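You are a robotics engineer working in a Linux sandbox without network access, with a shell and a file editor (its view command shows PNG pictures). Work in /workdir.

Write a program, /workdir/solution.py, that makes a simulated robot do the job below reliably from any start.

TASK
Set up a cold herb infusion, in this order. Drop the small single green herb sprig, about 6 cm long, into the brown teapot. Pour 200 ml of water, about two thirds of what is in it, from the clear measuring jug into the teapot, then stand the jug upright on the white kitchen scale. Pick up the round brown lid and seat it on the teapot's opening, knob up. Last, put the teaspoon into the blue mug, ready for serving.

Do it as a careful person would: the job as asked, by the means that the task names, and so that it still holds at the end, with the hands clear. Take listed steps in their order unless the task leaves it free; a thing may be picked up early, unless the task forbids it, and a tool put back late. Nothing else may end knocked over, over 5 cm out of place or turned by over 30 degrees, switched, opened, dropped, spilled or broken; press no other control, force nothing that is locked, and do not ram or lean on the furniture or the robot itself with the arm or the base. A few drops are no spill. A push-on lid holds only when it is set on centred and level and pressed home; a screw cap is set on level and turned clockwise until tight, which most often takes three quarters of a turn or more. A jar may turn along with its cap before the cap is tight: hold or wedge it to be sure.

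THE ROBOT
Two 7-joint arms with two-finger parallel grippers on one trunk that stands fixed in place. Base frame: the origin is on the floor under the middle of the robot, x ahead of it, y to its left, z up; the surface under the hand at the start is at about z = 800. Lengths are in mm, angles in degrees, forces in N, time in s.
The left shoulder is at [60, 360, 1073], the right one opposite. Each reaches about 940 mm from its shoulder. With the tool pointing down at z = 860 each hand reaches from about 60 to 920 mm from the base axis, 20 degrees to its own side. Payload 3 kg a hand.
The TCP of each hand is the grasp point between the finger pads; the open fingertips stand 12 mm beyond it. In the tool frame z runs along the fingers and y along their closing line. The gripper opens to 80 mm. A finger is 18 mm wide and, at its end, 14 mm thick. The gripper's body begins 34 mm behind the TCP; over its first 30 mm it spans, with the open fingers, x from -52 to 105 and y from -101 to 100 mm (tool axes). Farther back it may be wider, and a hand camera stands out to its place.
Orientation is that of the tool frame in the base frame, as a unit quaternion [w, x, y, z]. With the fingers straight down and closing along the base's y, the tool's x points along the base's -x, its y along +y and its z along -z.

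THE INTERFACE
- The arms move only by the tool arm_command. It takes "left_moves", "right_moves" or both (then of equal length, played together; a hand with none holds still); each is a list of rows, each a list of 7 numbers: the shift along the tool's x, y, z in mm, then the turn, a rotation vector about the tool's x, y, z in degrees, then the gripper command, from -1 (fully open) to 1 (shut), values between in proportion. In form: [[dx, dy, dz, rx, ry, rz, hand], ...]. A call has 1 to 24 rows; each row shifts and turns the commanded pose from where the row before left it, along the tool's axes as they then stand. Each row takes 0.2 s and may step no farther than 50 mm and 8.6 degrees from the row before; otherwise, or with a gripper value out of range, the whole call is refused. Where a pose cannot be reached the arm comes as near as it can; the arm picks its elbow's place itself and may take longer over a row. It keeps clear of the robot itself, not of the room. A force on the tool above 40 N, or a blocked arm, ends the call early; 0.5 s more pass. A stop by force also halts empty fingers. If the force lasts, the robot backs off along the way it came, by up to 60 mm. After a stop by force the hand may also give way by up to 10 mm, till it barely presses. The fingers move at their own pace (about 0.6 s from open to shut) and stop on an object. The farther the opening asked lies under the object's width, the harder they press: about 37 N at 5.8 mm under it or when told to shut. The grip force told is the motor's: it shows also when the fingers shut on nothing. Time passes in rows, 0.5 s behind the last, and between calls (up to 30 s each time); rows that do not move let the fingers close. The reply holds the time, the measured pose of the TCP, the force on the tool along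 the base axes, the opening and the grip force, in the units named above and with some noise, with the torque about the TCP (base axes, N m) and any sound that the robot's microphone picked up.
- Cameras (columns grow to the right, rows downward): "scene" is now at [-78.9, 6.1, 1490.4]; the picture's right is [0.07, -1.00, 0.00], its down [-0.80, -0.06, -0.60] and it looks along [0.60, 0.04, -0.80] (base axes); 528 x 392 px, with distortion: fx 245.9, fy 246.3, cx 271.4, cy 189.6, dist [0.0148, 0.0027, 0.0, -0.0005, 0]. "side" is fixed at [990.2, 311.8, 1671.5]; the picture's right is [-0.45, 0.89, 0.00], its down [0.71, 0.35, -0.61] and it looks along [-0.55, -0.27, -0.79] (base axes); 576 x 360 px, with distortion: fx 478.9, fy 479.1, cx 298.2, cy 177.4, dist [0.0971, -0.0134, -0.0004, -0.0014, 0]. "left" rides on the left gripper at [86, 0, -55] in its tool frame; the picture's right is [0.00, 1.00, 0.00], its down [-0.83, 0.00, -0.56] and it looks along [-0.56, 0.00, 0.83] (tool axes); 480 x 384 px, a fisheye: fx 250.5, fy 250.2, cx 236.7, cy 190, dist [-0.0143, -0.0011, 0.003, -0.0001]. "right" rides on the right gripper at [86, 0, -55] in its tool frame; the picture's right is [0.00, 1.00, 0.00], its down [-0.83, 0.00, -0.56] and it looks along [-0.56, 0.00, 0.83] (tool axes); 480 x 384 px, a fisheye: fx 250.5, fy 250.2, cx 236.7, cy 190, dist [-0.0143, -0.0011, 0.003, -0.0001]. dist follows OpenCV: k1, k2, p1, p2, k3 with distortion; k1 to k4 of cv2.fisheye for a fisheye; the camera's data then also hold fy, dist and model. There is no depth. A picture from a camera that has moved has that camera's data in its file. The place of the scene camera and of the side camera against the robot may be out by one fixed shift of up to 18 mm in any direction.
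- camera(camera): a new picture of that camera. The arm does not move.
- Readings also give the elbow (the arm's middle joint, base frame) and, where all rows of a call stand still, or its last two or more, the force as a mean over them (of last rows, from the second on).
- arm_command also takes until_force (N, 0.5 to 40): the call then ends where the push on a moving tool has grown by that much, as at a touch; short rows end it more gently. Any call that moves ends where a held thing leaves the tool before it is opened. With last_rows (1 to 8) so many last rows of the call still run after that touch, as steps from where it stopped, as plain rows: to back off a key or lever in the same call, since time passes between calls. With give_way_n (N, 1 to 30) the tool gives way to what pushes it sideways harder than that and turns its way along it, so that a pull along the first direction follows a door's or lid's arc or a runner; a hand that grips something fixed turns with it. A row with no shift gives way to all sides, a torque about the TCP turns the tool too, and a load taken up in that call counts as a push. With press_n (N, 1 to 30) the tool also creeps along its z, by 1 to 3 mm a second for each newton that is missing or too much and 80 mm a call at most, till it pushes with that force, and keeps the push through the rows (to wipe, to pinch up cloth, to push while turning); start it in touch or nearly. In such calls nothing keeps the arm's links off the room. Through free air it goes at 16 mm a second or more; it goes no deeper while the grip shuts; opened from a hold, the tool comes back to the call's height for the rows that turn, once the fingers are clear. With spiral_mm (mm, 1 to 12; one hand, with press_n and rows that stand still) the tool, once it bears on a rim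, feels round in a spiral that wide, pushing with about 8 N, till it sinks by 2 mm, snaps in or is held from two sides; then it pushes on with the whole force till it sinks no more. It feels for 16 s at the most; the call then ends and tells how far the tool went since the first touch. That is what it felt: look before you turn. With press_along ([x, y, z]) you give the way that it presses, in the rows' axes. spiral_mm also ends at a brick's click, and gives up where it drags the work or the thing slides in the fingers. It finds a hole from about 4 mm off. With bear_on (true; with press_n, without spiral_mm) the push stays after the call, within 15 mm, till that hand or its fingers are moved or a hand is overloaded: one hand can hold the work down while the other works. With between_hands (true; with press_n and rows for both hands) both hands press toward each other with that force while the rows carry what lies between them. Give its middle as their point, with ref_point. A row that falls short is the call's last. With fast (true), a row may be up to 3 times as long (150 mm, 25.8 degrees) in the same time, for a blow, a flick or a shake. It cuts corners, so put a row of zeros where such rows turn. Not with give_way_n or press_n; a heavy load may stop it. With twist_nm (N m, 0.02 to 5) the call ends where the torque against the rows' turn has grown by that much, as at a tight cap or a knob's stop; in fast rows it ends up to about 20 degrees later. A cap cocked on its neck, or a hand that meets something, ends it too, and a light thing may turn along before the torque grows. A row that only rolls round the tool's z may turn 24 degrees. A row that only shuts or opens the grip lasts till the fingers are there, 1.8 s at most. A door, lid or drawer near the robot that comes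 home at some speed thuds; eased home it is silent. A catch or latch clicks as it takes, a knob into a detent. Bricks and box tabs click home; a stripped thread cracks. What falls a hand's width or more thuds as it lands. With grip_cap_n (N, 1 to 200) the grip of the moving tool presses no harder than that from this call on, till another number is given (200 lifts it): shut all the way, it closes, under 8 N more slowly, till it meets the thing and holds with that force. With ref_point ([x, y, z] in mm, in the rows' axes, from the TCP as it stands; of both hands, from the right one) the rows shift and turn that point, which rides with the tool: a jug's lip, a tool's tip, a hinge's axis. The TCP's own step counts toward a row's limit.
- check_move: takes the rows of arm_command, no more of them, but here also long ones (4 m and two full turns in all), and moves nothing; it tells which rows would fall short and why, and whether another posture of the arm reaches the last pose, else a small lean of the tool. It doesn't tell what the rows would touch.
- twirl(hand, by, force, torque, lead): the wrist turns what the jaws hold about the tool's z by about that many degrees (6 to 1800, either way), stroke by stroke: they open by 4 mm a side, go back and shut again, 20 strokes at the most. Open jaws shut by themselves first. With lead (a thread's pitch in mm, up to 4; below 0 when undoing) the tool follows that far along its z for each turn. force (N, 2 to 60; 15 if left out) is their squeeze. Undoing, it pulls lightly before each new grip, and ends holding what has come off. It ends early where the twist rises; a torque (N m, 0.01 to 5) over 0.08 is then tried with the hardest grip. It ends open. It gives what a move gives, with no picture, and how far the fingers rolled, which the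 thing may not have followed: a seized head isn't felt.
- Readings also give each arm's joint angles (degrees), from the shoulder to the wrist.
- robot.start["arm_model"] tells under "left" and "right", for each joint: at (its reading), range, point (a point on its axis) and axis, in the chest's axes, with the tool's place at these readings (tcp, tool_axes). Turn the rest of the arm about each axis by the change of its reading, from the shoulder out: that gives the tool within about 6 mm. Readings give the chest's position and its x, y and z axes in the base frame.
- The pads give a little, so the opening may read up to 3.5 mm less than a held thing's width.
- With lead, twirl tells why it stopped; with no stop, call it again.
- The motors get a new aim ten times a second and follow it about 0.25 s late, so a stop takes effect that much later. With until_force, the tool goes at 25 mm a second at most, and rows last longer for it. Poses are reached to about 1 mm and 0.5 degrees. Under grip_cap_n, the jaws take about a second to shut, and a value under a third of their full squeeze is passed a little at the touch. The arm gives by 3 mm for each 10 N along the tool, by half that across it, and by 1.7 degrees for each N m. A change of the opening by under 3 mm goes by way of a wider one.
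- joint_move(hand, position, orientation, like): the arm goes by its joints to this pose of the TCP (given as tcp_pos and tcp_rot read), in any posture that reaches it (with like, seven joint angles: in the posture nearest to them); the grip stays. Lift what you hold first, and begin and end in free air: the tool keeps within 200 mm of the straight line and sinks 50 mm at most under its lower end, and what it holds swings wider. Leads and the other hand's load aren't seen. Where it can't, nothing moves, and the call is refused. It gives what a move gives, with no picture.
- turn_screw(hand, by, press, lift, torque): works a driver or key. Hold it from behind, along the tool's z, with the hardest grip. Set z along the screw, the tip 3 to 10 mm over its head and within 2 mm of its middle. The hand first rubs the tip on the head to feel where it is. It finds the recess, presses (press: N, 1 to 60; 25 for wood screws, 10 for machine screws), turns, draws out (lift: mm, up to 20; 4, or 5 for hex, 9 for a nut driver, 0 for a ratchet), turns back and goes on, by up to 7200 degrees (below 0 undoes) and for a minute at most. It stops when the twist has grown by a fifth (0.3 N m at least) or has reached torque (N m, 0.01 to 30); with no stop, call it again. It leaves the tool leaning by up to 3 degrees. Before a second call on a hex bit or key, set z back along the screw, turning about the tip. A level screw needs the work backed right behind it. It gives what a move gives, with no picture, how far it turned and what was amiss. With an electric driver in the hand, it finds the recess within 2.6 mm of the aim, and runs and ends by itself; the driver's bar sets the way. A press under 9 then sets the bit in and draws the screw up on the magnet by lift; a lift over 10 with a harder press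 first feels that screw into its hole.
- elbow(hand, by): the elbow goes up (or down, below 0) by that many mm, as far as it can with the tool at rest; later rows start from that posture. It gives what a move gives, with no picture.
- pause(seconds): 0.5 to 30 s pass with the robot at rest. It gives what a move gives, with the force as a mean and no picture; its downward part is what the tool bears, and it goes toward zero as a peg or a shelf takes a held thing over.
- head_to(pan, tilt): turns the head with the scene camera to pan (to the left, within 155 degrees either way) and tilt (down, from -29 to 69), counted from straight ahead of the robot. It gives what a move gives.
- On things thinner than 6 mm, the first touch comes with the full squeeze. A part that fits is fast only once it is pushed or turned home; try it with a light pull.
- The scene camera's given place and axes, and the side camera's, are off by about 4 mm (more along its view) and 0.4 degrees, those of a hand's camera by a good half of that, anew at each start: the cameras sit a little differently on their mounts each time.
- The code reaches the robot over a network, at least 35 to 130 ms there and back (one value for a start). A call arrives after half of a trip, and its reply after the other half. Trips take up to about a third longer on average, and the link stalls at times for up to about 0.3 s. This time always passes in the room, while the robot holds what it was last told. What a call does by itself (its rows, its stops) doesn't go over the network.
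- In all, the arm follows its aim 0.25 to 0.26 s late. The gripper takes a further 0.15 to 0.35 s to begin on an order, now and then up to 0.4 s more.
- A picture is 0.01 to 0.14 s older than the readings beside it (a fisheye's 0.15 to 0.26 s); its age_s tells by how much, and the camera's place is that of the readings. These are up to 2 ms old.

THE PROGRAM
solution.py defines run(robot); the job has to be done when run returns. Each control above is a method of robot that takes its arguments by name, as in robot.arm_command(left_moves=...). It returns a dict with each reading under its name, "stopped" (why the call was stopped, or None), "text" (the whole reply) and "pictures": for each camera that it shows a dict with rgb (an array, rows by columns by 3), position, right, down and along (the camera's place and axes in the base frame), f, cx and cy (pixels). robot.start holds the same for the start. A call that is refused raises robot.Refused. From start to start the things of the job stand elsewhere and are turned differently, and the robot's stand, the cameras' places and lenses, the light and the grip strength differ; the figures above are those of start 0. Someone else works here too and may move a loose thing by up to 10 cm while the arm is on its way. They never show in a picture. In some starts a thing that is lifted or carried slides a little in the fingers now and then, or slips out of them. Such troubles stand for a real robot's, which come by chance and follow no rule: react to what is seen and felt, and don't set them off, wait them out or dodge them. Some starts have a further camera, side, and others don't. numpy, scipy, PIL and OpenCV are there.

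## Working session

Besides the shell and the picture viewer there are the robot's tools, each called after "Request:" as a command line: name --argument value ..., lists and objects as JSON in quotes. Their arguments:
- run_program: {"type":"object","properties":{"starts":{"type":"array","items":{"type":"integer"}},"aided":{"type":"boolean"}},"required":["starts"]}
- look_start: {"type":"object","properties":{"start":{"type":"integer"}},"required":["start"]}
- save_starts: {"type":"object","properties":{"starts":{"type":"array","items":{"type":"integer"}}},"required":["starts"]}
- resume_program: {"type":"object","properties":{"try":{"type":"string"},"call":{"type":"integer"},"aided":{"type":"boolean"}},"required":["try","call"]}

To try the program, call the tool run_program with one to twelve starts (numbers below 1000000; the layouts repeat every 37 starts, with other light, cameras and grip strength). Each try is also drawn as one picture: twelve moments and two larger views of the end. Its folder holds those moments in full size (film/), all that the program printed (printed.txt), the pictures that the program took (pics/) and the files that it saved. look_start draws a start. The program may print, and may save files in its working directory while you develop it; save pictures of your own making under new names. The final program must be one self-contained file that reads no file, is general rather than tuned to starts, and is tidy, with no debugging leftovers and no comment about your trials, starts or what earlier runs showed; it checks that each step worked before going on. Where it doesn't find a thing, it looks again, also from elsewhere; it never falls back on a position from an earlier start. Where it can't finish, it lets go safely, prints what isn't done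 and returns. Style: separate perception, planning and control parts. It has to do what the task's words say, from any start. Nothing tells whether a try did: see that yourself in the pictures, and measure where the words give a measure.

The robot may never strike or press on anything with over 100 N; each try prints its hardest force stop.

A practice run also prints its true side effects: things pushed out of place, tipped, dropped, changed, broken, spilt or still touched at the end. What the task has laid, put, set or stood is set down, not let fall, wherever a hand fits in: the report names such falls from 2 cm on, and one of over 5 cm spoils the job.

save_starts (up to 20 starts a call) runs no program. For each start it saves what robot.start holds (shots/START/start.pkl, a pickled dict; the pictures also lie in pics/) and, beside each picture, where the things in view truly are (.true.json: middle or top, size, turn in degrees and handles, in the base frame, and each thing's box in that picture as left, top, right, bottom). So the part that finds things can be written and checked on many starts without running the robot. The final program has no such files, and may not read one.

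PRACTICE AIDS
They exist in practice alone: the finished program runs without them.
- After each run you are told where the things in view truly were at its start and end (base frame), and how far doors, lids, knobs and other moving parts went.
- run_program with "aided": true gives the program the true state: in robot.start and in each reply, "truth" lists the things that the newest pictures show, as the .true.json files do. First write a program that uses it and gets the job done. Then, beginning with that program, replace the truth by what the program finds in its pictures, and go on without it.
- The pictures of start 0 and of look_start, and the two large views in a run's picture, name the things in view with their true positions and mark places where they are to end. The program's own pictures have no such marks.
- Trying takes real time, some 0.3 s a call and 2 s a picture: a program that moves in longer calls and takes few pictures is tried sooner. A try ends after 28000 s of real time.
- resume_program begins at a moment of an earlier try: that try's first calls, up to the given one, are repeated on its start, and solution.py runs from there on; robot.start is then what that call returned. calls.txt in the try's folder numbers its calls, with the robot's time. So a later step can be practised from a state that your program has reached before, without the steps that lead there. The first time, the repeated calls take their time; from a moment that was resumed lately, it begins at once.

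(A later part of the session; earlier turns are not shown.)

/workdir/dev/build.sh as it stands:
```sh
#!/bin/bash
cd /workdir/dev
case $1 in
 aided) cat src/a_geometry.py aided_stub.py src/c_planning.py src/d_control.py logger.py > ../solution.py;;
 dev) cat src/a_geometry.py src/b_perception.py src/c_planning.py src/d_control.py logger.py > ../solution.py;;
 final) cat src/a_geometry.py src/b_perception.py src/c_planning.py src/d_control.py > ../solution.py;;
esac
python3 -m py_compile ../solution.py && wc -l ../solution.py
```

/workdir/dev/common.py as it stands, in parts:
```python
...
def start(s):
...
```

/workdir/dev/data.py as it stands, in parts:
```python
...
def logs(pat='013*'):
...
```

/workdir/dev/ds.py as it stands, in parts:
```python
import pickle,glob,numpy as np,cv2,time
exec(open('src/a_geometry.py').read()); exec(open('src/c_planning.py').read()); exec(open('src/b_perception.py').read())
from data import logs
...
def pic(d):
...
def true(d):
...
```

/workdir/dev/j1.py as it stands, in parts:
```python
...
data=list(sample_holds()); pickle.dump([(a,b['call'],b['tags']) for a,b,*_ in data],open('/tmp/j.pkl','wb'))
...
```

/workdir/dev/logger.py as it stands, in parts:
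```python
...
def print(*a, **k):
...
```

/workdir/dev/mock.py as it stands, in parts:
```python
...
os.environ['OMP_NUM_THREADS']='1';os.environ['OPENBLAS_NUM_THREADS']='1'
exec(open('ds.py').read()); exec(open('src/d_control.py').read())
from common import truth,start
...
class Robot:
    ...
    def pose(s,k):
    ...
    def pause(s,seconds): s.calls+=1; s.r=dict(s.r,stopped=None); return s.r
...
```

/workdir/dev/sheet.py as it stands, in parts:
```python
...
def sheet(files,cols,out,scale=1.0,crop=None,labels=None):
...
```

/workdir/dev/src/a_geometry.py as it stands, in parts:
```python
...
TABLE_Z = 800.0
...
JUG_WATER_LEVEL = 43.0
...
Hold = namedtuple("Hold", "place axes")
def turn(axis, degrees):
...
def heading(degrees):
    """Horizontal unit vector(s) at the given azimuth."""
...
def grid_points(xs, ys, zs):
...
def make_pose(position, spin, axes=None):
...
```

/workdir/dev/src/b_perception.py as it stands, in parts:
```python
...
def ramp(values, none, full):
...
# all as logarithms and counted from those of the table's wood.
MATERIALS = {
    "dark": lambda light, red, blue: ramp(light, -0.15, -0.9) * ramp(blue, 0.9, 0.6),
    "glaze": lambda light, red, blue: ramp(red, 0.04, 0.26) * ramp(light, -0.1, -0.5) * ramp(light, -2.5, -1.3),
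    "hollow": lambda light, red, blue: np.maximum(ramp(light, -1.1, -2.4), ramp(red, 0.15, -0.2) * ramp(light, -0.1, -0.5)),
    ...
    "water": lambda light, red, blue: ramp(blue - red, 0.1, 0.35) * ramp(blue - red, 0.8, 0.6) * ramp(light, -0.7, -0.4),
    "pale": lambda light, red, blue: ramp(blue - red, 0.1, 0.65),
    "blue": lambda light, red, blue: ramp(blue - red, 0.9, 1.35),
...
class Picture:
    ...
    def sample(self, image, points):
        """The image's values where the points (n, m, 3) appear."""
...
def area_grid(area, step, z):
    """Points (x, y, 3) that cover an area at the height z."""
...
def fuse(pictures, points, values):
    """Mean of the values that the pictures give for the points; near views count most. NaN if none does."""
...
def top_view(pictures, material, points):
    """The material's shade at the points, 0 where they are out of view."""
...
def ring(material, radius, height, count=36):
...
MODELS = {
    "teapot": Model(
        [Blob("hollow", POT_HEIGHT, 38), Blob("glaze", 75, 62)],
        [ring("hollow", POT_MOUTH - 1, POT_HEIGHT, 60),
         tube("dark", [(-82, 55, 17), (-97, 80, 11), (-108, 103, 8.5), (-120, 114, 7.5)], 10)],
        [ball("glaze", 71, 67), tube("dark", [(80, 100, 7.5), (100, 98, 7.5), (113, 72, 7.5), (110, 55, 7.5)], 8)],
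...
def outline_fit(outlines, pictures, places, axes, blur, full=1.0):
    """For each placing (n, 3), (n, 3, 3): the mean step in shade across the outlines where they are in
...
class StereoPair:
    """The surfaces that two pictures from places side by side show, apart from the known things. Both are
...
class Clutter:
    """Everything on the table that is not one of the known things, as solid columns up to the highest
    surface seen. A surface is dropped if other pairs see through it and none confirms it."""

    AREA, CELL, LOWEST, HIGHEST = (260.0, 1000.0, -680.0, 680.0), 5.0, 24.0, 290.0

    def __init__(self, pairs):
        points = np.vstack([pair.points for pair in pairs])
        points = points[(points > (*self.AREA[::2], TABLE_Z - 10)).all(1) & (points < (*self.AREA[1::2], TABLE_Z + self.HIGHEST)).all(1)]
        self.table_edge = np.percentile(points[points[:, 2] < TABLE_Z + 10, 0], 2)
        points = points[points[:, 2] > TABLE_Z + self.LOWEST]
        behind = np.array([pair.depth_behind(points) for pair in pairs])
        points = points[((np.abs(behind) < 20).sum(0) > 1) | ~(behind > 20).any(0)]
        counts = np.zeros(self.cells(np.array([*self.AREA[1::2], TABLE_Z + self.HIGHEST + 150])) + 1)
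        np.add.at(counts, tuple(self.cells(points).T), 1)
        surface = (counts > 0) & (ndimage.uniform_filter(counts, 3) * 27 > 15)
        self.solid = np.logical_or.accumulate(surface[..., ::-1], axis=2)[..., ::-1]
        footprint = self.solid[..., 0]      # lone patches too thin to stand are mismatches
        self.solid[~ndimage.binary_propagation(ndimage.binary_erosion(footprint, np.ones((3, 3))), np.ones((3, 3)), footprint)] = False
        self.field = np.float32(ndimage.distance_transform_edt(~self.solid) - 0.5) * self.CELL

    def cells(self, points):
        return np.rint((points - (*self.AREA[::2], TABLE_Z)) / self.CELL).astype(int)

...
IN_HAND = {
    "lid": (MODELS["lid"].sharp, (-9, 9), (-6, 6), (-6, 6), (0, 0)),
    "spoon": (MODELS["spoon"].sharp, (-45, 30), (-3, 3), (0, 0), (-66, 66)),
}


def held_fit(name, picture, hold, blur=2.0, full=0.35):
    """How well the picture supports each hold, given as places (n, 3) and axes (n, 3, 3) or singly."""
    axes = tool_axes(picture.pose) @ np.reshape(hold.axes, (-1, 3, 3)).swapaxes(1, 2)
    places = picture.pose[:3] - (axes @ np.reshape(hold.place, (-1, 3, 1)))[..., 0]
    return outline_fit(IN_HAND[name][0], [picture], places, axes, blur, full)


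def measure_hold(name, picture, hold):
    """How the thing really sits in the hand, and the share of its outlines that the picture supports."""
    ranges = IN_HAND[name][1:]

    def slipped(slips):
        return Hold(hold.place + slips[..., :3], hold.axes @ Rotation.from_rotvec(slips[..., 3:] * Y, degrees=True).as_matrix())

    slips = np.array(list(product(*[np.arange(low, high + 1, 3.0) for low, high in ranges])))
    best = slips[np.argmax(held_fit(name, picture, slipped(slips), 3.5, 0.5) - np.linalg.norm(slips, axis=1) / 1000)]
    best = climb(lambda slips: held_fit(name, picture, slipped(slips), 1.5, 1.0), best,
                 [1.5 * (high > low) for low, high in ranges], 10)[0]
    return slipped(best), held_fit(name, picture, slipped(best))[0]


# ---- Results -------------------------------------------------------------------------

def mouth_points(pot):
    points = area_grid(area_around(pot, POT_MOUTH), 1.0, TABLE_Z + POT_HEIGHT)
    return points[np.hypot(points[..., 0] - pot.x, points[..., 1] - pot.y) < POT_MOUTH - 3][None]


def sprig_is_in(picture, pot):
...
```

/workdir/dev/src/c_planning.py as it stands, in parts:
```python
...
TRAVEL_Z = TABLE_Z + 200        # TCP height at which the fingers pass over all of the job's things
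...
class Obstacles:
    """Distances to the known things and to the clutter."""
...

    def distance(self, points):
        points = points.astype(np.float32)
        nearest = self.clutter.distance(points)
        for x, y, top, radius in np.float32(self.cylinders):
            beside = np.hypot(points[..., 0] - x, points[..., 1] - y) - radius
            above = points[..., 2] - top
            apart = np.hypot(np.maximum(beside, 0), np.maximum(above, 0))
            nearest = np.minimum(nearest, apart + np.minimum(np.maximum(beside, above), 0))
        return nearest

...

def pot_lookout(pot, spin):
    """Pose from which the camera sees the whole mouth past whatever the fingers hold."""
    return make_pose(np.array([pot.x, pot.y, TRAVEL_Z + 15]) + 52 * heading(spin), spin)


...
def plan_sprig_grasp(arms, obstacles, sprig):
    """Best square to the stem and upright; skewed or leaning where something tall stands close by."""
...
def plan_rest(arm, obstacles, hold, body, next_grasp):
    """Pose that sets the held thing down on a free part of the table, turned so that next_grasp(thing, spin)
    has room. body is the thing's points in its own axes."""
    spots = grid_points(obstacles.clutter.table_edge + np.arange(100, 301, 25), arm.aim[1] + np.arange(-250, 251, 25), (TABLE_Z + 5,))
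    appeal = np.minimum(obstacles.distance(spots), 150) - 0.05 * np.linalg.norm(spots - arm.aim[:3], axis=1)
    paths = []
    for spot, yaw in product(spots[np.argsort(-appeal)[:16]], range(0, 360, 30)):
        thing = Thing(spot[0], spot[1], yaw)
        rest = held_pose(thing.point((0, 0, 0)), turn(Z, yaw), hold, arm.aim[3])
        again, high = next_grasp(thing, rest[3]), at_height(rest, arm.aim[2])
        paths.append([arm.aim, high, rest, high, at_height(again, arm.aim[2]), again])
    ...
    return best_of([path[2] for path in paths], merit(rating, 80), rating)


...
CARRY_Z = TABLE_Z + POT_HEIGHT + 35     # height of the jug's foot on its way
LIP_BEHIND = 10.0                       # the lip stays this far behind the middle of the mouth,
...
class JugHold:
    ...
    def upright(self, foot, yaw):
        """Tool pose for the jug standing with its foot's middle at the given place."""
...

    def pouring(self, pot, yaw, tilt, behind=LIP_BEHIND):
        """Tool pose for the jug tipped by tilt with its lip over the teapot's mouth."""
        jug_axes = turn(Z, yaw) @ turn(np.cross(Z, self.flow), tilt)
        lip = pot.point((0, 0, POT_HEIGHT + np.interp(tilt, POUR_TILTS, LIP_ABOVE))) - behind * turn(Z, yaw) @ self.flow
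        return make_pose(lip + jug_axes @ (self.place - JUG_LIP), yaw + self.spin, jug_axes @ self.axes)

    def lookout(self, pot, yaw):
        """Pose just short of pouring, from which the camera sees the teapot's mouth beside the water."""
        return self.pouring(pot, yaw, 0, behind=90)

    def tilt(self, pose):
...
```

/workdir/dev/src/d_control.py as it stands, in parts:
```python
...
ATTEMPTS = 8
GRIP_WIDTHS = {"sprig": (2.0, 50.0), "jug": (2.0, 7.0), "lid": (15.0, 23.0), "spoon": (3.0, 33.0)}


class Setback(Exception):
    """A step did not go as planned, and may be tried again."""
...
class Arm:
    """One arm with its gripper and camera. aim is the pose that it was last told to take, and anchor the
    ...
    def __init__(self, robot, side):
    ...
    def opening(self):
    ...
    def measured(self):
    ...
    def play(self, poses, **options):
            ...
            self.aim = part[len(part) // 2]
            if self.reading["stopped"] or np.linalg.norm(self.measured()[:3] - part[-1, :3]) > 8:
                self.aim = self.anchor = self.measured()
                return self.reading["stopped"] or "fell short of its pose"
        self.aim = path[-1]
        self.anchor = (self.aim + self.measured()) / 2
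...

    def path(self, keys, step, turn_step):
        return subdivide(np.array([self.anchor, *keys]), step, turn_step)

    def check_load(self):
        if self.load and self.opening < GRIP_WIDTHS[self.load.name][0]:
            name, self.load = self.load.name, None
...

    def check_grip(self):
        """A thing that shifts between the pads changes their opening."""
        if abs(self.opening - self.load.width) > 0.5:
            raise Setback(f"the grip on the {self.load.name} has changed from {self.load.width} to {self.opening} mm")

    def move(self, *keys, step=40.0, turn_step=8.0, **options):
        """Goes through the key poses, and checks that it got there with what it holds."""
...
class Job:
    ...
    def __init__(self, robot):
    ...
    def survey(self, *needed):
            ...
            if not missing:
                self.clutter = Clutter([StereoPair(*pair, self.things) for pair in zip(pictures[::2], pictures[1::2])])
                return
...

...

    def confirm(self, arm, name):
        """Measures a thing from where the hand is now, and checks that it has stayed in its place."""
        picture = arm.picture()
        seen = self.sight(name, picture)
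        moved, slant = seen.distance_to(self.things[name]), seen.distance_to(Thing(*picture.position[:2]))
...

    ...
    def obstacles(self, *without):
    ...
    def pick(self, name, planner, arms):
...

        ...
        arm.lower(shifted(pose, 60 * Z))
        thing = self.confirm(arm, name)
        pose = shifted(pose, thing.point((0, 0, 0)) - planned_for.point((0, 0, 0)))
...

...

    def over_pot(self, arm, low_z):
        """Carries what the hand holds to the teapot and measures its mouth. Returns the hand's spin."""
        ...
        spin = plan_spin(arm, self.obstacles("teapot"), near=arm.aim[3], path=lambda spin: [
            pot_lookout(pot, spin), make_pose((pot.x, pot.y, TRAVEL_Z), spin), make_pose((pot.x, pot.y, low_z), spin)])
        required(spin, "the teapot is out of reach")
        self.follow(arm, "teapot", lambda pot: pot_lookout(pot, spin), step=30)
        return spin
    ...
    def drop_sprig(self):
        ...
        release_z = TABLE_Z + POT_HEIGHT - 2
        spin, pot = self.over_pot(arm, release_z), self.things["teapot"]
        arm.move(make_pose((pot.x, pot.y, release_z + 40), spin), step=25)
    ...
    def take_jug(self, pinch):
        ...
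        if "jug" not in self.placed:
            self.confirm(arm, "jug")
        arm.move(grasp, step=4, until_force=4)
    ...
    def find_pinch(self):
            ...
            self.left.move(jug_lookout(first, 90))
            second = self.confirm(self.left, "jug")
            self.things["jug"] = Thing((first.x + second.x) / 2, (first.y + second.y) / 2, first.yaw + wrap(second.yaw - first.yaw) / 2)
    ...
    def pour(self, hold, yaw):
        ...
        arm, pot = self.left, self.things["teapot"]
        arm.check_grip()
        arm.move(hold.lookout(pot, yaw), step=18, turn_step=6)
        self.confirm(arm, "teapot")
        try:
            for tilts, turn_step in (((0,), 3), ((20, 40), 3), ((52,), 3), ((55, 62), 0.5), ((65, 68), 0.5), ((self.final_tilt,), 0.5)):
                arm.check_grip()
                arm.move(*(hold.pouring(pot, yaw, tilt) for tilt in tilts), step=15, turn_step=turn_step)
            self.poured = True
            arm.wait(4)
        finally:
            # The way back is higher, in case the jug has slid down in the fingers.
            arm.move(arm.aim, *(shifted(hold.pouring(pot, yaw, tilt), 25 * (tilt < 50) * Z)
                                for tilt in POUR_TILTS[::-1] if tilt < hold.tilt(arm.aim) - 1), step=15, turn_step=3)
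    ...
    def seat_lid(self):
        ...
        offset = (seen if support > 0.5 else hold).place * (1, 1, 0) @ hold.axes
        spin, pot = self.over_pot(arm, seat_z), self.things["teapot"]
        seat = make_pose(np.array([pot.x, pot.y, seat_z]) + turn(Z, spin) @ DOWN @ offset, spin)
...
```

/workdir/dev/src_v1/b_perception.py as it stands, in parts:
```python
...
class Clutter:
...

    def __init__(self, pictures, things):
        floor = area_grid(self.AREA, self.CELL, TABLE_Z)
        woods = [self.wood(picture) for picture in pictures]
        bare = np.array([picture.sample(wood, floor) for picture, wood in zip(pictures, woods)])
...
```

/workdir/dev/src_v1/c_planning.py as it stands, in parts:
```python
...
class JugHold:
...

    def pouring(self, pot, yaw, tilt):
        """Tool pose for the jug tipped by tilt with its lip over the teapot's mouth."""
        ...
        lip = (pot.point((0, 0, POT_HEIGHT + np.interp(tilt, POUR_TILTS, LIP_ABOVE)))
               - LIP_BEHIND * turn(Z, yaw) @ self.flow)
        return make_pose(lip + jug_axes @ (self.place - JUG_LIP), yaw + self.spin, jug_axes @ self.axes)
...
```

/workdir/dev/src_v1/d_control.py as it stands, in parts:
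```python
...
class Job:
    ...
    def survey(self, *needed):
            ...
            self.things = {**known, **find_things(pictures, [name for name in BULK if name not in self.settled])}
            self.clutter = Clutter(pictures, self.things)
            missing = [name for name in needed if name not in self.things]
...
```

```bash
cd /workdir/dev; cp -r src src_v2; python3 - <<'E'
import re
def sub(f,a,b):
    s=open(f).read(); assert s.count(a)==1,(f,a,s.count(a)); open(f,'w').write(s.replace(a,b))
P,C,D='src/b_perception.py','src/c_planning.py','src/d_control.py'
sub(P,'''MATERIALS = {
''','''MATERIALS = {
    "wood": lambda light, red, blue: ramp(np.hypot(red, blue - red), 0.4, 0.15) * ramp(light, -1.2, -0.7),
''')
sub(P,'''    "pale": lambda''','''    "tint": lambda light, red, blue: -8 * red,
    "pale": lambda''')
sub(P,'''    "spoon": (MODELS["spoon"].sharp, (-45, 30), (-3, 3), (0, 0), (-66, 66)),
''','''    "spoon": (MODELS["spoon"].sharp, (-45, 30), (-3, 3), (0, 0), (-66, 66)),
    "jug": ([ring("tint", 51.3, JUG_WATER_LEVEL, 48)], (-6, 6), (-6, 6), (-6, 36), (0, 0)),
''')
sub(P,'''    surface seen. A surface is dropped if other pairs see through it and none confirms it."""
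''','''    surface seen. A surface is dropped if other pairs see through it and none confirms it. Flat things
    only show in that the table is not bare wood there."""
''')
sub(P,'''    def __init__(self, pairs):
        points =''','''    def __init__(self, pictures, things):
        pairs = [StereoPair(first, second, things) for first, second in zip(pictures[::2], pictures[1::2])]
        points =''')
sub(P,'''        self.field = np.float32(ndimage.distance_transform_edt(~self.solid) - 0.5) * self.CELL
''','''        self.field = np.float32(ndimage.distance_transform_edt(~self.solid) - 0.5) * self.CELL
        covered = top_view(pictures, "wood", area_grid(self.AREA, self.CELL, TABLE_Z)) < 0.5
        self.bare = ndimage.distance_transform_edt(~ndimage.binary_opening(covered, np.ones((4, 4)))) * self.CELL
''')
sub(P,'''    def distance(self, points):
        cells = self.cells(points)
''','''    def bare_radius(self, spots):
        """How far the table is bare around each spot."""
        return self.bare[tuple(self.cells(spots)[:, :2].T)]

    def distance(self, points):
        cells = self.cells(points)
''')
sub(D,'''Clutter([StereoPair(*pair, self.things) for pair in zip(pictures[::2], pictures[1::2])])''','''Clutter(pictures, self.things)''')
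E
cat g4.py; cat > g7.py <<'E'
exec(open('ds.py').read())
import sys
ims=[]
for run,L in logs(sys.argv[1]):
    S=[d for d in L if d['tags'][1]=='survey'][:8]
    if len(S)<8: continue
    Ps=[pic(d) for d in S]; T=true(S[-1]); c=Clutter(Ps,T)
    g=area_grid(c.AREA,2.5,TABLE_Z)
    rgb=np.dstack([np.nan_to_num(fuse(Ps,g,[P.sample(np.where(np.isfinite(P.colours[0]),np.float32(P.data['rgb'][...,k]),np.nan),g) for P in Ps])) for k in range(3)])
    b=cv2.resize(c.bare,g.shape[1::-1],interpolation=cv2.INTER_NEAREST)
    rgb[b==0]=rgb[b==0]*.6+(100,0,100); rgb[(b>70)&(b<76)]=(0,255,0)
    ims.append(np.uint8(np.clip(rgb,0,255))[::-1,::-1].copy())
sheet(ims[:12],3,'v.png')
E
python3 g7.py '01[578]*'
cat > j3.py <<'E'
exec(open('j1.py').read().split('for mat,full')[0])
out=[];prev=None
for run,d,P,h,slide in data:
    poured = prev==run and (d['call']-pc>3 and run[:2]!='17' and '018_start12'[-11:]!=run and '17_start29' not in run and not(run.endswith('17') and d['call']<160)); prev=run; pc=d['call']
    if poured: continue
    seen,f=measure_hold('jug',P,h); out.append((round(seen.place[2]-h.place[2]-slide),round(float(f),2)))
print([o[0] for o in out],min(o[1] for o in out))
E
python3 j3.py '01[3-8]*'
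```

```text
exec(open('ds.py').read())
import sys
ims=[]
for run,L in logs(sys.argv[1]):
    if sys.argv[2:] and run.split('start')[1] not in sys.argv[2:]: continue
    if run.startswith('015'): L=[L[i] for i in (0,1,3,4,5,6,8,9)]
    Ps=[pic(d) for d in L[:8]]; T=true(L[7]); t0=time.time(); prs=[StereoPair(a,b,T) for a,b in zip(Ps[::2],Ps[1::2])]; C=Clutter(prs); print(run,round(time.time()-t0,1),round(C.table_edge))
    G=area_grid(C.AREA,1.5,800.); v=np.nan_to_num(np.dstack([fuse(Ps,G,[P.sample(np.float32(P.data['rgb'][...,c]),G) for P in Ps]) for c in range(3)]))
    h=cv2.resize(np.float32(C.solid.sum(2)*5),v.shape[1::-1],interpolation=cv2.INTER_NEAREST)
    c=cv2.applyColorMap(np.uint8(np.clip(h,0,255)),cv2.COLORMAP_TURBO)[...,::-1]; im=np.ascontiguousarray(np.where((h>0)[...,None],c,np.uint8(v*.7)))
    sc=T['scale']
    for x,y,top,r in [(794,210,1050,36),(833,122,1051,36),(791,215,951,38),(815,115,956,50),(856,-25,1006,65),(760,370,937,105),(760,-300,846,45),(760,-390,840,40)]:
        cv2.circle(im,(int((y+sc.y-350+680)/1.5),int((x+sc.x-510-260)/1.5)),int(r/1.5),(255,255,255),1)
    ims.append(im)
sheet(ims,2,'v.png')
[39, 38, 38, 0, -5, 0, -4, -3, -6, -3, -3, -4, -5, 21, 23, -2, 41, -3, 2, 2, -4, -2, -3, -4, 4, 4, -2, -2, 26, -3, 7, 5, 0, 2, 1, -1, 1, 44, 51, 1, 1, -2, 6, 6, 6, 5, 6, 5, 5, -1, -3, 17, 17, -3, 18, -2, -1, 44, 2, -2, 5, -2, -1] 0.36
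```

View /workdir/dev/v.png

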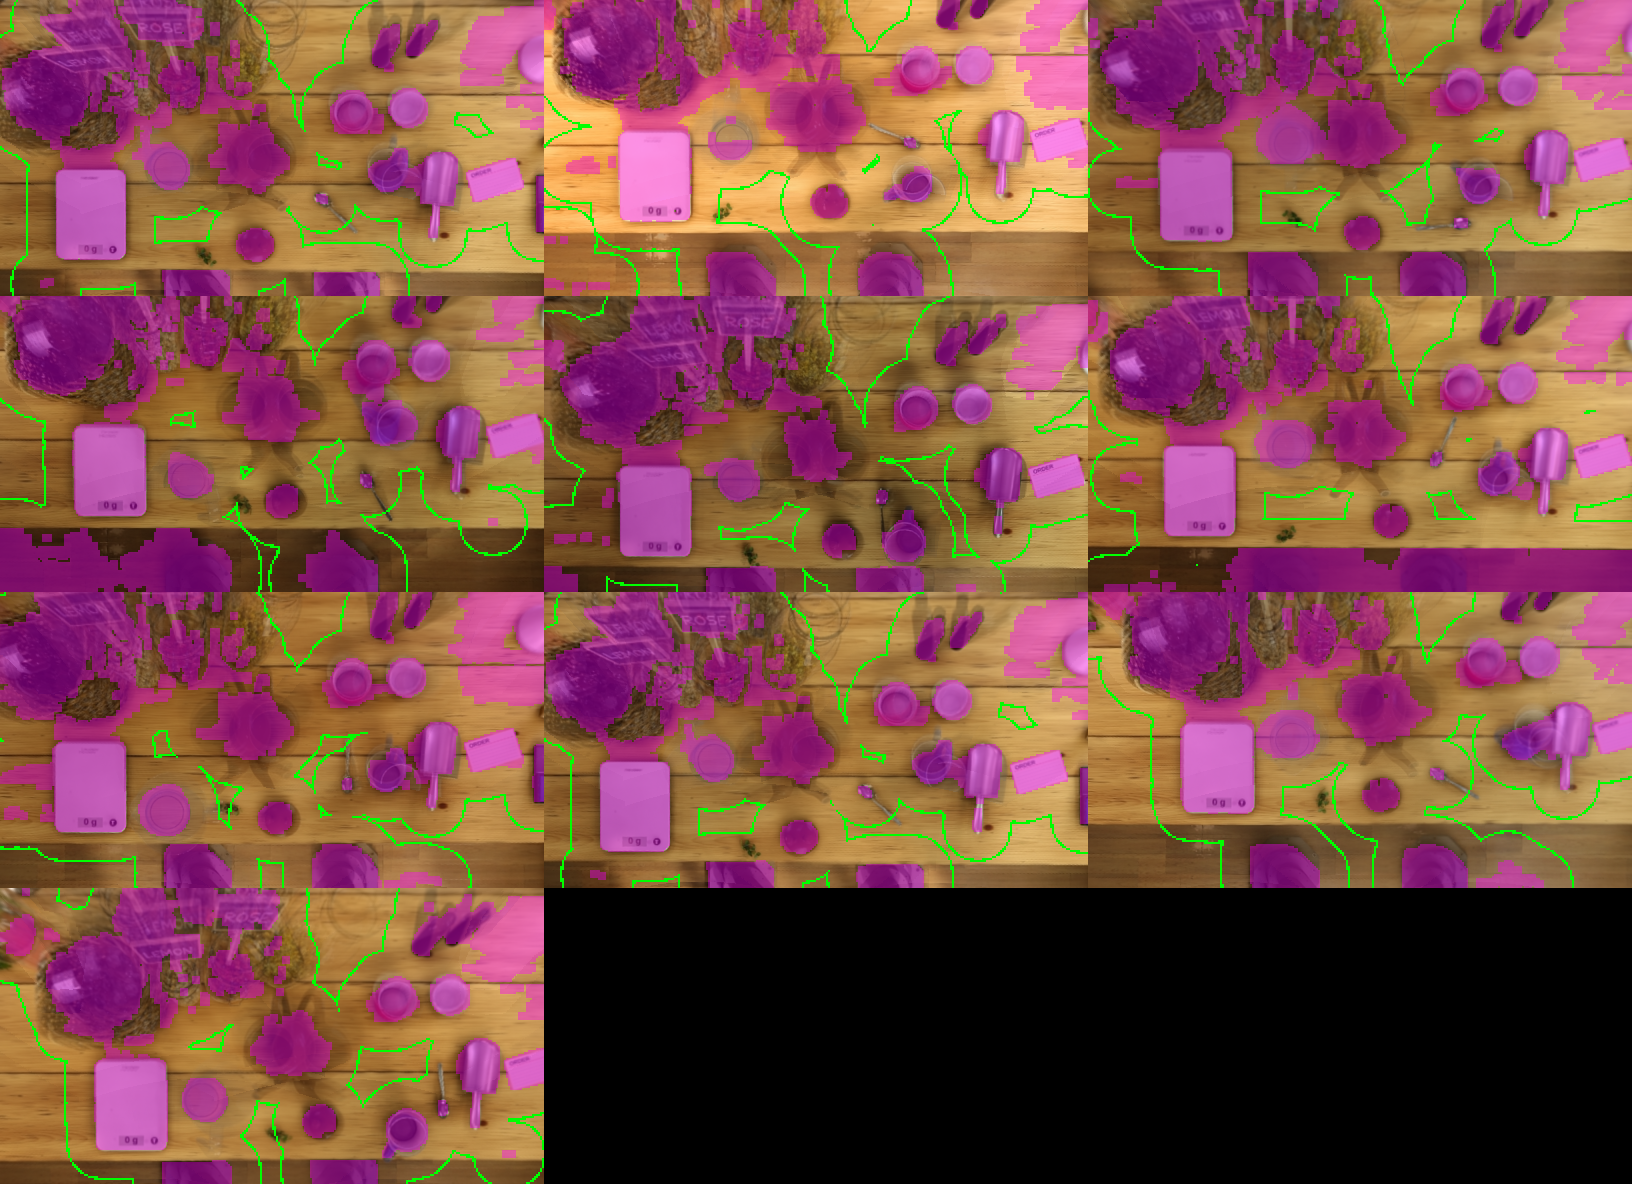

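```bash
cd /workdir/dev; cat > ed.py <<'E'
def sub(f,a,b):
    s=open(f).read(); assert s.count(a)==1,(f,a,s.count(a)); open(f,'w').write(s.replace(a,b))
G,P,C,D='src/a_geometry.py','src/b_perception.py','src/c_planning.py','src/d_control.py'
E
python3 - <<'E'
exec(open('ed.py').read())
sub(P,'''    "jug": ([ring("tint", 51.3, JUG_WATER_LEVEL, 48)], (-6, 6), (-6, 6), (-6, 36), (0, 0)),
''','')
sub(P,'''"tint": lambda light, red, blue: -8 * red,''','''"tint": lambda light, red, blue: -red,''')
sub(P,'''def held_fit(name, picture, hold, blur=2.0, full=0.35):''','''def held_fit(outlines, picture, hold, blur=2.0, full=0.35):''')
sub(P,'''outline_fit(IN_HAND[name][0], [picture]''','''outline_fit(outlines, [picture]''')
sub(P,'''    ranges = IN_HAND[name][1:]
''','''    outlines, *ranges = IN_HAND[name]
''')
s=open(P).read().replace('held_fit(name, picture','held_fit(outlines, picture'); open(P,'w').write(s)
sub(P,'''picture, slipped(best))[0]

''','''picture, slipped(best))[0]


def jug_slide(picture, hold):
    """How far the full jug has slid down between the pads: its water then looks smaller."""
    slips = grid_points(range(-8, 9, 2), range(-8, 9, 2), range(-8, 37, 2))
    holds = Hold(hold.place + slips, np.tile(hold.axes, (len(slips), 1, 1)))
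    return slips[np.argmax(held_fit([ring("tint", 51.3, JUG_WATER_LEVEL, 48)], picture, holds, 1.2, 0.06)), 2]

''')
sub(C,'''    spots = grid_points(obstacles.clutter.table_edge + np.arange(100, 301, 25), arm.aim[1] + np.arange(-250, 251, 25), (TABLE_Z + 5,))
    appeal = np.minimum(obstacles.distance(spots), 150) - 0.05 * np.linalg.norm(spots - arm.aim[:3], axis=1)
''','''    spots = grid_points(obstacles.clutter.table_edge + np.arange(100, 301, 25), np.arange(-450, 451, 25), (TABLE_Z + 5,))
    appeal = (np.minimum(obstacles.distance(spots), 150) + 3 * np.minimum(obstacles.clutter.bare_radius(spots), 70)
              - 0.15 * np.linalg.norm(spots - arm.aim[:3], axis=1))
''')
sub(C,'''        """Pose just short of pouring, from which the camera sees the teapot's mouth beside the water."""
        return self.pouring(pot, yaw, 0, behind=90)
''','''        """Pose short of pouring, from which the camera sees the teapot's mouth past the jug's glass."""
        axes = turn(Z, yaw)
        foot = np.array([pot.x, pot.y, CARRY_Z]) + axes @ (65 * heading(self.spin) + 2.2 * self.place * (1, 1, 0))
        return self.upright(foot, yaw)
''')
sub(C,'''def pouring(self, pot, yaw, tilt, behind=LIP_BEHIND):''','''def pouring(self, pot, yaw, tilt):''')
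sub(C,'''- behind * turn''','''- LIP_BEHIND * turn''')
sub(C,'''def pot_lookout(pot, spin):
    """Pose from which the camera sees the whole mouth past whatever the fingers hold."""
    return make_pose(np.array([pot.x, pot.y, TRAVEL_Z + 15]) + 52 * heading(spin), spin)
''','''def pot_lookout(pot, spin, beyond=52.0):
    """Pose from which the camera sees the whole mouth; the hand stands beyond it by enough to look past the lid."""
    return make_pose(np.array([pot.x, pot.y, TRAVEL_Z + 15]) + beyond * heading(spin), spin)
''')
sub(D,'''            if self.reading["stopped"] or np.linalg.norm(self.measured()[:3] - part[-1, :3]) > 8:
                self.aim = self.anchor = self.measured()
                return self.reading["stopped"] or "fell short of its pose"
''','''            stopped = self.reading["stopped"] or self.falls_short(part[-1])
            if stopped:
                self.aim = self.anchor = self.measured()
                return stopped
''')
sub(D,'''    def path(self, keys''','''    def falls_short(self, pose):
        """Says so if the arm is not at the pose, even after a moment to catch up."""
        for _ in range(3):
            if np.linalg.norm(self.measured()[:3] - pose[:3]) < 8:
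                return None
            self.reading = self.robot.pause(seconds=0.5)
        return "it falls short of its pose"

    def path(self, keys''')
sub(D,'''self.opening < GRIP_WIDTHS[self.load.name][0]:''','''self.opening < EMPTY_WIDTH:''')
sub(D,'''"spoon": (3.0, 33.0)}
''','''"spoon": (3.0, 33.0)}
EMPTY_WIDTH = 0.8
''')
sub(D,'''    def check_grip(self):
        """A thing that shifts between the pads changes their opening."""
        if abs(self.opening - self.load.width) > 0.5:
            raise Setback(f"the grip on the {self.load.name} has changed from {self.load.width} to {self.opening} mm")
''','''    def grip_change(self):
        """The change of the opening since last asked. A thing that shifts between the pads changes it."""
        before, self.load = self.load.width, self.load._replace(width=self.opening)
        return abs(self.opening - before)
''')
sub(D,'''    def confirm(self, arm, name):
        """Measures a thing from where the hand is now, and checks that it has stayed in its place."""
        picture = arm.picture()
''','''    def confirm(self, name, picture):
        """Measures a thing once more, and checks that it has stayed in its place."""
''')
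sub(D,'self.confirm(arm, name)','self.confirm(name, arm.picture())')
sub(D,'self.confirm(arm, "jug")','self.confirm("jug", arm.picture())')
sub(D,'self.confirm(self.left, "jug")','self.confirm("jug", self.left.picture())')
sub(D,'''        arm.check_grip()
        arm.move(hold.lookout(pot, yaw), step=18, turn_step=6)
        self.confirm(arm, "teapot")
        try:
            for tilts, turn_step in (((0,), 3), ((20, 40), 3), ((52,), 3), ((55, 62), 0.5), ((65, 68), 0.5), ((self.final_tilt,), 0.5)):
                arm.check_grip()
                arm.move(*(hold.pouring(pot, yaw, tilt) for tilt in tilts), step=15, turn_step=turn_step)
''','''        arm.move(hold.lookout(pot, yaw), step=18, turn_step=6)
        picture = arm.picture()
        self.confirm("teapot", picture)
        if arm.grip_change() > 0.3 and jug_slide(picture, hold) > 15:
            raise Setback("the jug has slid down in the fingers")
        try:
            for tilts, turn_step in (((0,), 3), ((20, 40), 3), ((52,), 3), ((55, 62), 0.5), ((65, 68), 0.5), ((self.final_tilt,), 0.5)):
                if arm.grip_change() > 0.6:
                    raise Setback("the grip on the jug has changed")
                arm.move(*(hold.pouring(pot, yaw, tilt) for tilt in tilts), step=15, turn_step=turn_step)
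''')
sub(D,'''    def over_pot(self, arm, low_z):''','''    def over_pot(self, arm, low_z, beyond):''')
sub(D,'''            pot_lookout(pot, spin), make_pose((pot.x''','''            pot_lookout(pot, spin, beyond), make_pose((pot.x''')
sub(D,'''lambda pot: pot_lookout(pot, spin), step=30)''','''lambda pot: pot_lookout(pot, spin, beyond), step=18)''')
sub(D,'self.over_pot(arm, release_z)','self.over_pot(arm, release_z, beyond=0)')
sub(D,'self.over_pot(arm, seat_z)','self.over_pot(arm, seat_z, beyond=52)')
E
cat > t5.py <<'E'
exec(open('ds.py').read()); exec(open('src/d_control.py').read())
class R: pass
r=R(); r.start=pickle.load(open('../shots/1/start.pkl','rb'))
arms=[Arm(r,s) for s in('left','right')]
for a in arms: a.aim=a.home; a.reading=dict(a.reading); a.reading[a.side+'_joint angles']=a.home_joints
for run,L in logs('018_start1'):
    S=[d for d in L if d['tags'][1]=='survey'][8:16]
    T=true(S[-1]); c=Clutter([pic(d) for d in S],T)
    for wo in (['sprig'],['sprig','jug']):
        g=plan_sprig_grasp(arms,Obstacles(T,c,wo),T['sprig']); print(wo,g and (g.arm.side,np.round(g.pose),g.merit,g.clearance))
E
python3 t5.py
```

```text
['sprig'] None
['sprig', 'jug'] None
```

```bash
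cd /workdir/dev
cat mock.py | head -80; ./build.sh dev; nproc; python3 f3.py '018*' | cut -c1-300
```

```text
import sys,pickle,os,copy,multiprocessing as mp
os.environ['OMP_NUM_THREADS']='1';os.environ['OPENBLAS_NUM_THREADS']='1'
exec(open('ds.py').read()); exec(open('src/d_control.py').read())
from common import truth,start
if not os.path.exists('cl.pkl'):
    run_,L=next(logs('016_start29')); Ps=[pic(d) for d in L[:8]]; T=true(L[7]); C=Clutter([StereoPair(a,b,T) for a,b in zip(Ps[::2],Ps[1::2])]); pickle.dump((C.__dict__,tuple(T['scale'])),open('cl.pkl','wb'))
CD,CS=pickle.load(open('cl.pkl','rb')); RealClutter=Clutter
def things_of(t):
    def th(n,off=0,dy=0,key='centre'):
        x=t[n];p=np.array(x[key][:2])+off*heading(x['yaw']+dy)[:2];return Thing(p[0],p[1],x['yaw']+dy)
    return dict(teapot=th('teapot',3.5),jug=th('measuring jug',-14.5),lid=th('teapot lid'),mug=th('mug',-19),scale=th('kitchen scale pan',-18,90,'top'),sprig=th('marjoram sprig'),spoon=th('teaspoon'))
class Robot:
    class Refused(Exception): pass
    def __init__(s,n):
        s.start=st=start(n); s.T=things_of(truth(n)); s.r=dict(st,stopped=None); s.held={}; s.calls=0; s.minm=99
        s.ch={k:Chain(st['arm_model'][k],np.array(st['chest position']),np.array(st['chest axes'])) for k in('left','right')}
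    def pose(s,k):
        w,x,y,z=s.r[k+'_tcp_rot']; return np.array(s.r[k+'_tcp_pos'],float),Rotation.from_quat([x,y,z,w]).as_matrix()
    def put(s,k,p,A):
        x,y,z,w=Rotation.from_matrix(A).as_quat(); s.r[k+'_tcp_pos']=list(p); s.r[k+'_tcp_rot']=[w,x,y,z]
    def arm_command(s,left_moves=None,right_moves=None,until_force=None):
        s.calls+=1; k='left' if left_moves else 'right'; rows=np.array(left_moves or right_moves); p,A=s.pose(k); P=[]; s.r=dict(s.r,stopped=None)
        assert len(rows)<=24 and np.linalg.norm(rows[:,:3],axis=1).max()<=50 and np.linalg.norm(rows[:,3:6],axis=1).max()<=8.6,rows
        for r in rows: p=p+A@r[:3]; A=A@Rotation.from_rotvec(r[3:6],degrees=True).as_matrix(); P.append(make_pose(p,spin_of(A,0),A))
        m,_,j=s.ch[k].follow(s.r[k+'_joint angles'],np.array([P])); s.r[k+'_joint angles']=list(j[0]); s.put(k,p,A)
        if m[0]<0.5 and sys._getframe(2).f_code.co_name!='go_home': print('LIMIT',round(m[0]),[f.name for f in __import__('traceback').extract_stack()[-6:-1]])
        w=(1-rows[-1,6])*40
        if w==0:
            if k not in s.held:
                n=min(GRIP_WIDTHS,key=lambda n:np.linalg.norm(s.T[n].point((50,0,114) if n=='jug' else (0,0,10))-p)); t=s.T[n]; s.held[k]=n,A.T@(t.point((0,0,0))-p),A.T@turn(Z,t.yaw)
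            w={'sprig':10,'jug':4,'lid':18,'spoon':6}[s.held[k][0]]
        elif k in s.held:
            n,o,B=s.held.pop(k); q=p+A@o; B=A@B; s.T[n]=Thing(q[0],q[1],np.degrees(np.arctan2(B[1,0],B[0,0])))
        s.r[k+'_grip_width']=w
        if until_force and sys._getframe(2).f_code.co_name=='touch' and len(rows)<24: s.r['stopped']='touch'
        return s.r
    def pause(s,seconds): s.calls+=1; s.r=dict(s.r,stopped=None); return s.r
    def camera(s,camera): s.calls+=1; return dict(pictures={camera:None})
    def joint_move(s,hand,position,orientation,like):
        s.r=dict(s.r,stopped=None); s.r[hand+'_tcp_pos']=position; s.r[hand+'_tcp_rot']=orientation; s.r[hand+'_joint angles']=like; return s.r
def one(n):
    global print,locate,Picture,StereoPair,Clutter,measure_hold,sprig_is_in,mouth_is_shut,spoon_is_in,read_scale
    out=[]; print=lambda *a:out.append(' '.join(map(str,a)))
    n,seed=n; R=Robot(n); Picture=lambda *a:None; StereoPair=lambda *a:None; sc=R.T['scale']
    if seed:
        rng=np.random.default_rng([n,seed]); cl0=RealClutter.__new__(RealClutter); cl0.__dict__.update(CD); o=np.array([sc.x-CS[0],sc.y-CS[1]]); cl0.AREA=tuple(np.array(RealClutter.AREA)+np.repeat(o,2))
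        for name in MOVE:
            for _ in range(50):
                t=R.T[name]; d=rng.uniform(40,100)*heading(rng.uniform(0,360)); t=Thing(t.x+d[0],t.y+d[1],t.yaw+rng.uniform(-20,20)); B=np.array(BULK[name],float); c=t.point(B[:,:3]*(1,1,0)+5*Z)
                if (Obstacles(R.T,cl0,[name]).distance(c)-B[:,2]).min()>5 and (c[:,0]-B[:,2]).min()>CD['table_edge']+o[0]: R.T[name]=t; break
    locate=lambda name,p,near=None:R.T[name]
    def Clutter(p):
        c=RealClutter.__new__(RealClutter); c.__dict__.update(CD); o=np.array([sc.x-CS[0],sc.y-CS[1]]); c.AREA=tuple(np.array(RealClutter.AREA)+np.repeat(o,2)); c.table_edge+=o[0]; return c
    measure_hold=lambda n,p,h:(h,1); sprig_is_in=mouth_is_shut=spoon_is_in=lambda *a:True; read_scale=lambda *a:260
    saved={}
    def wrapf(name,show):
        f=saved[name]=globals()[name]
        def g(*a,**k):
            t0=time.time(); r=f(*a,**k); print(name[5:9],show(r) if r is not None else None,*(['%.0fs'%(time.time()-t0)]*(time.time()-t0>8))); return r
        globals()[name]=g
    for nm in('plan_pour','plan_shifting_pinch','plan_sprig_grasp','plan_lid_grasp','plan_serving_grasp','plan_shifting_grasp'): wrapf(nm,lambda r:'%.0f'%r.clearance)
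    try: run(R)
    except Exception: print(__import__('traceback').format_exc()[-700:])
    globals().update(saved)
    o=[x for i,x in enumerate(out) if not(i and x==out[i-1]) and not x.startswith(('The scale shows','All four'))]
    return '%2d/%d '%(n,seed)+'|'.join(o)[:330]
MOVE=os.environ.get('MOVE','sprig,lid,spoon,jug').split(',')
if __name__=='__main__':
    seed=int(sys.argv[1]); ns=[int(a) for a in sys.argv[2:]] or range(37)
    with mp.Pool(os.cpu_count()) as p:
        for r in p.imap(one,[(n,seed) for n in ns]): sys.stdout.write(r+'\n'); sys.stdout.flush()
1647 ../solution.py
2
17 1 spoon 13,-280,4 f0.42
28 5 spoon 200,-73,-72 f0.48 | 6 spoon 249,-226,-139 f0.48
teapot 39 [-1.8 -0.1 -0.4  0.8] [1.2 1.7 2.3 0.1] minfit 0.56
jug 33 [-1.5 -1.6  0.1  0.7] [1.7 1.7 0.7 0. ] minfit 0.66
lid 39 [0.3 0.3 0.  0.9] [1.1 3.6 0.  0.1] minfit 0.72
mug 51 [-0.7 -2.5  0.5  0.6] [1.2 1.9 1.  0. ] minfit 0.48
scale 33 [-1.1 -2.2  0.1  1. ] [1.7 2.8 0.2 0. ] minfit 0.89
sprig 17 [ 0.8 -0.9 -0.8  1. ] [1.9 1.9 3.1 0. ] minfit 1.0
spoon 48 [-0.9 -0.8  0.5  0.9] [1.5 1.8 0.5 0.1] minfit 0.75
```

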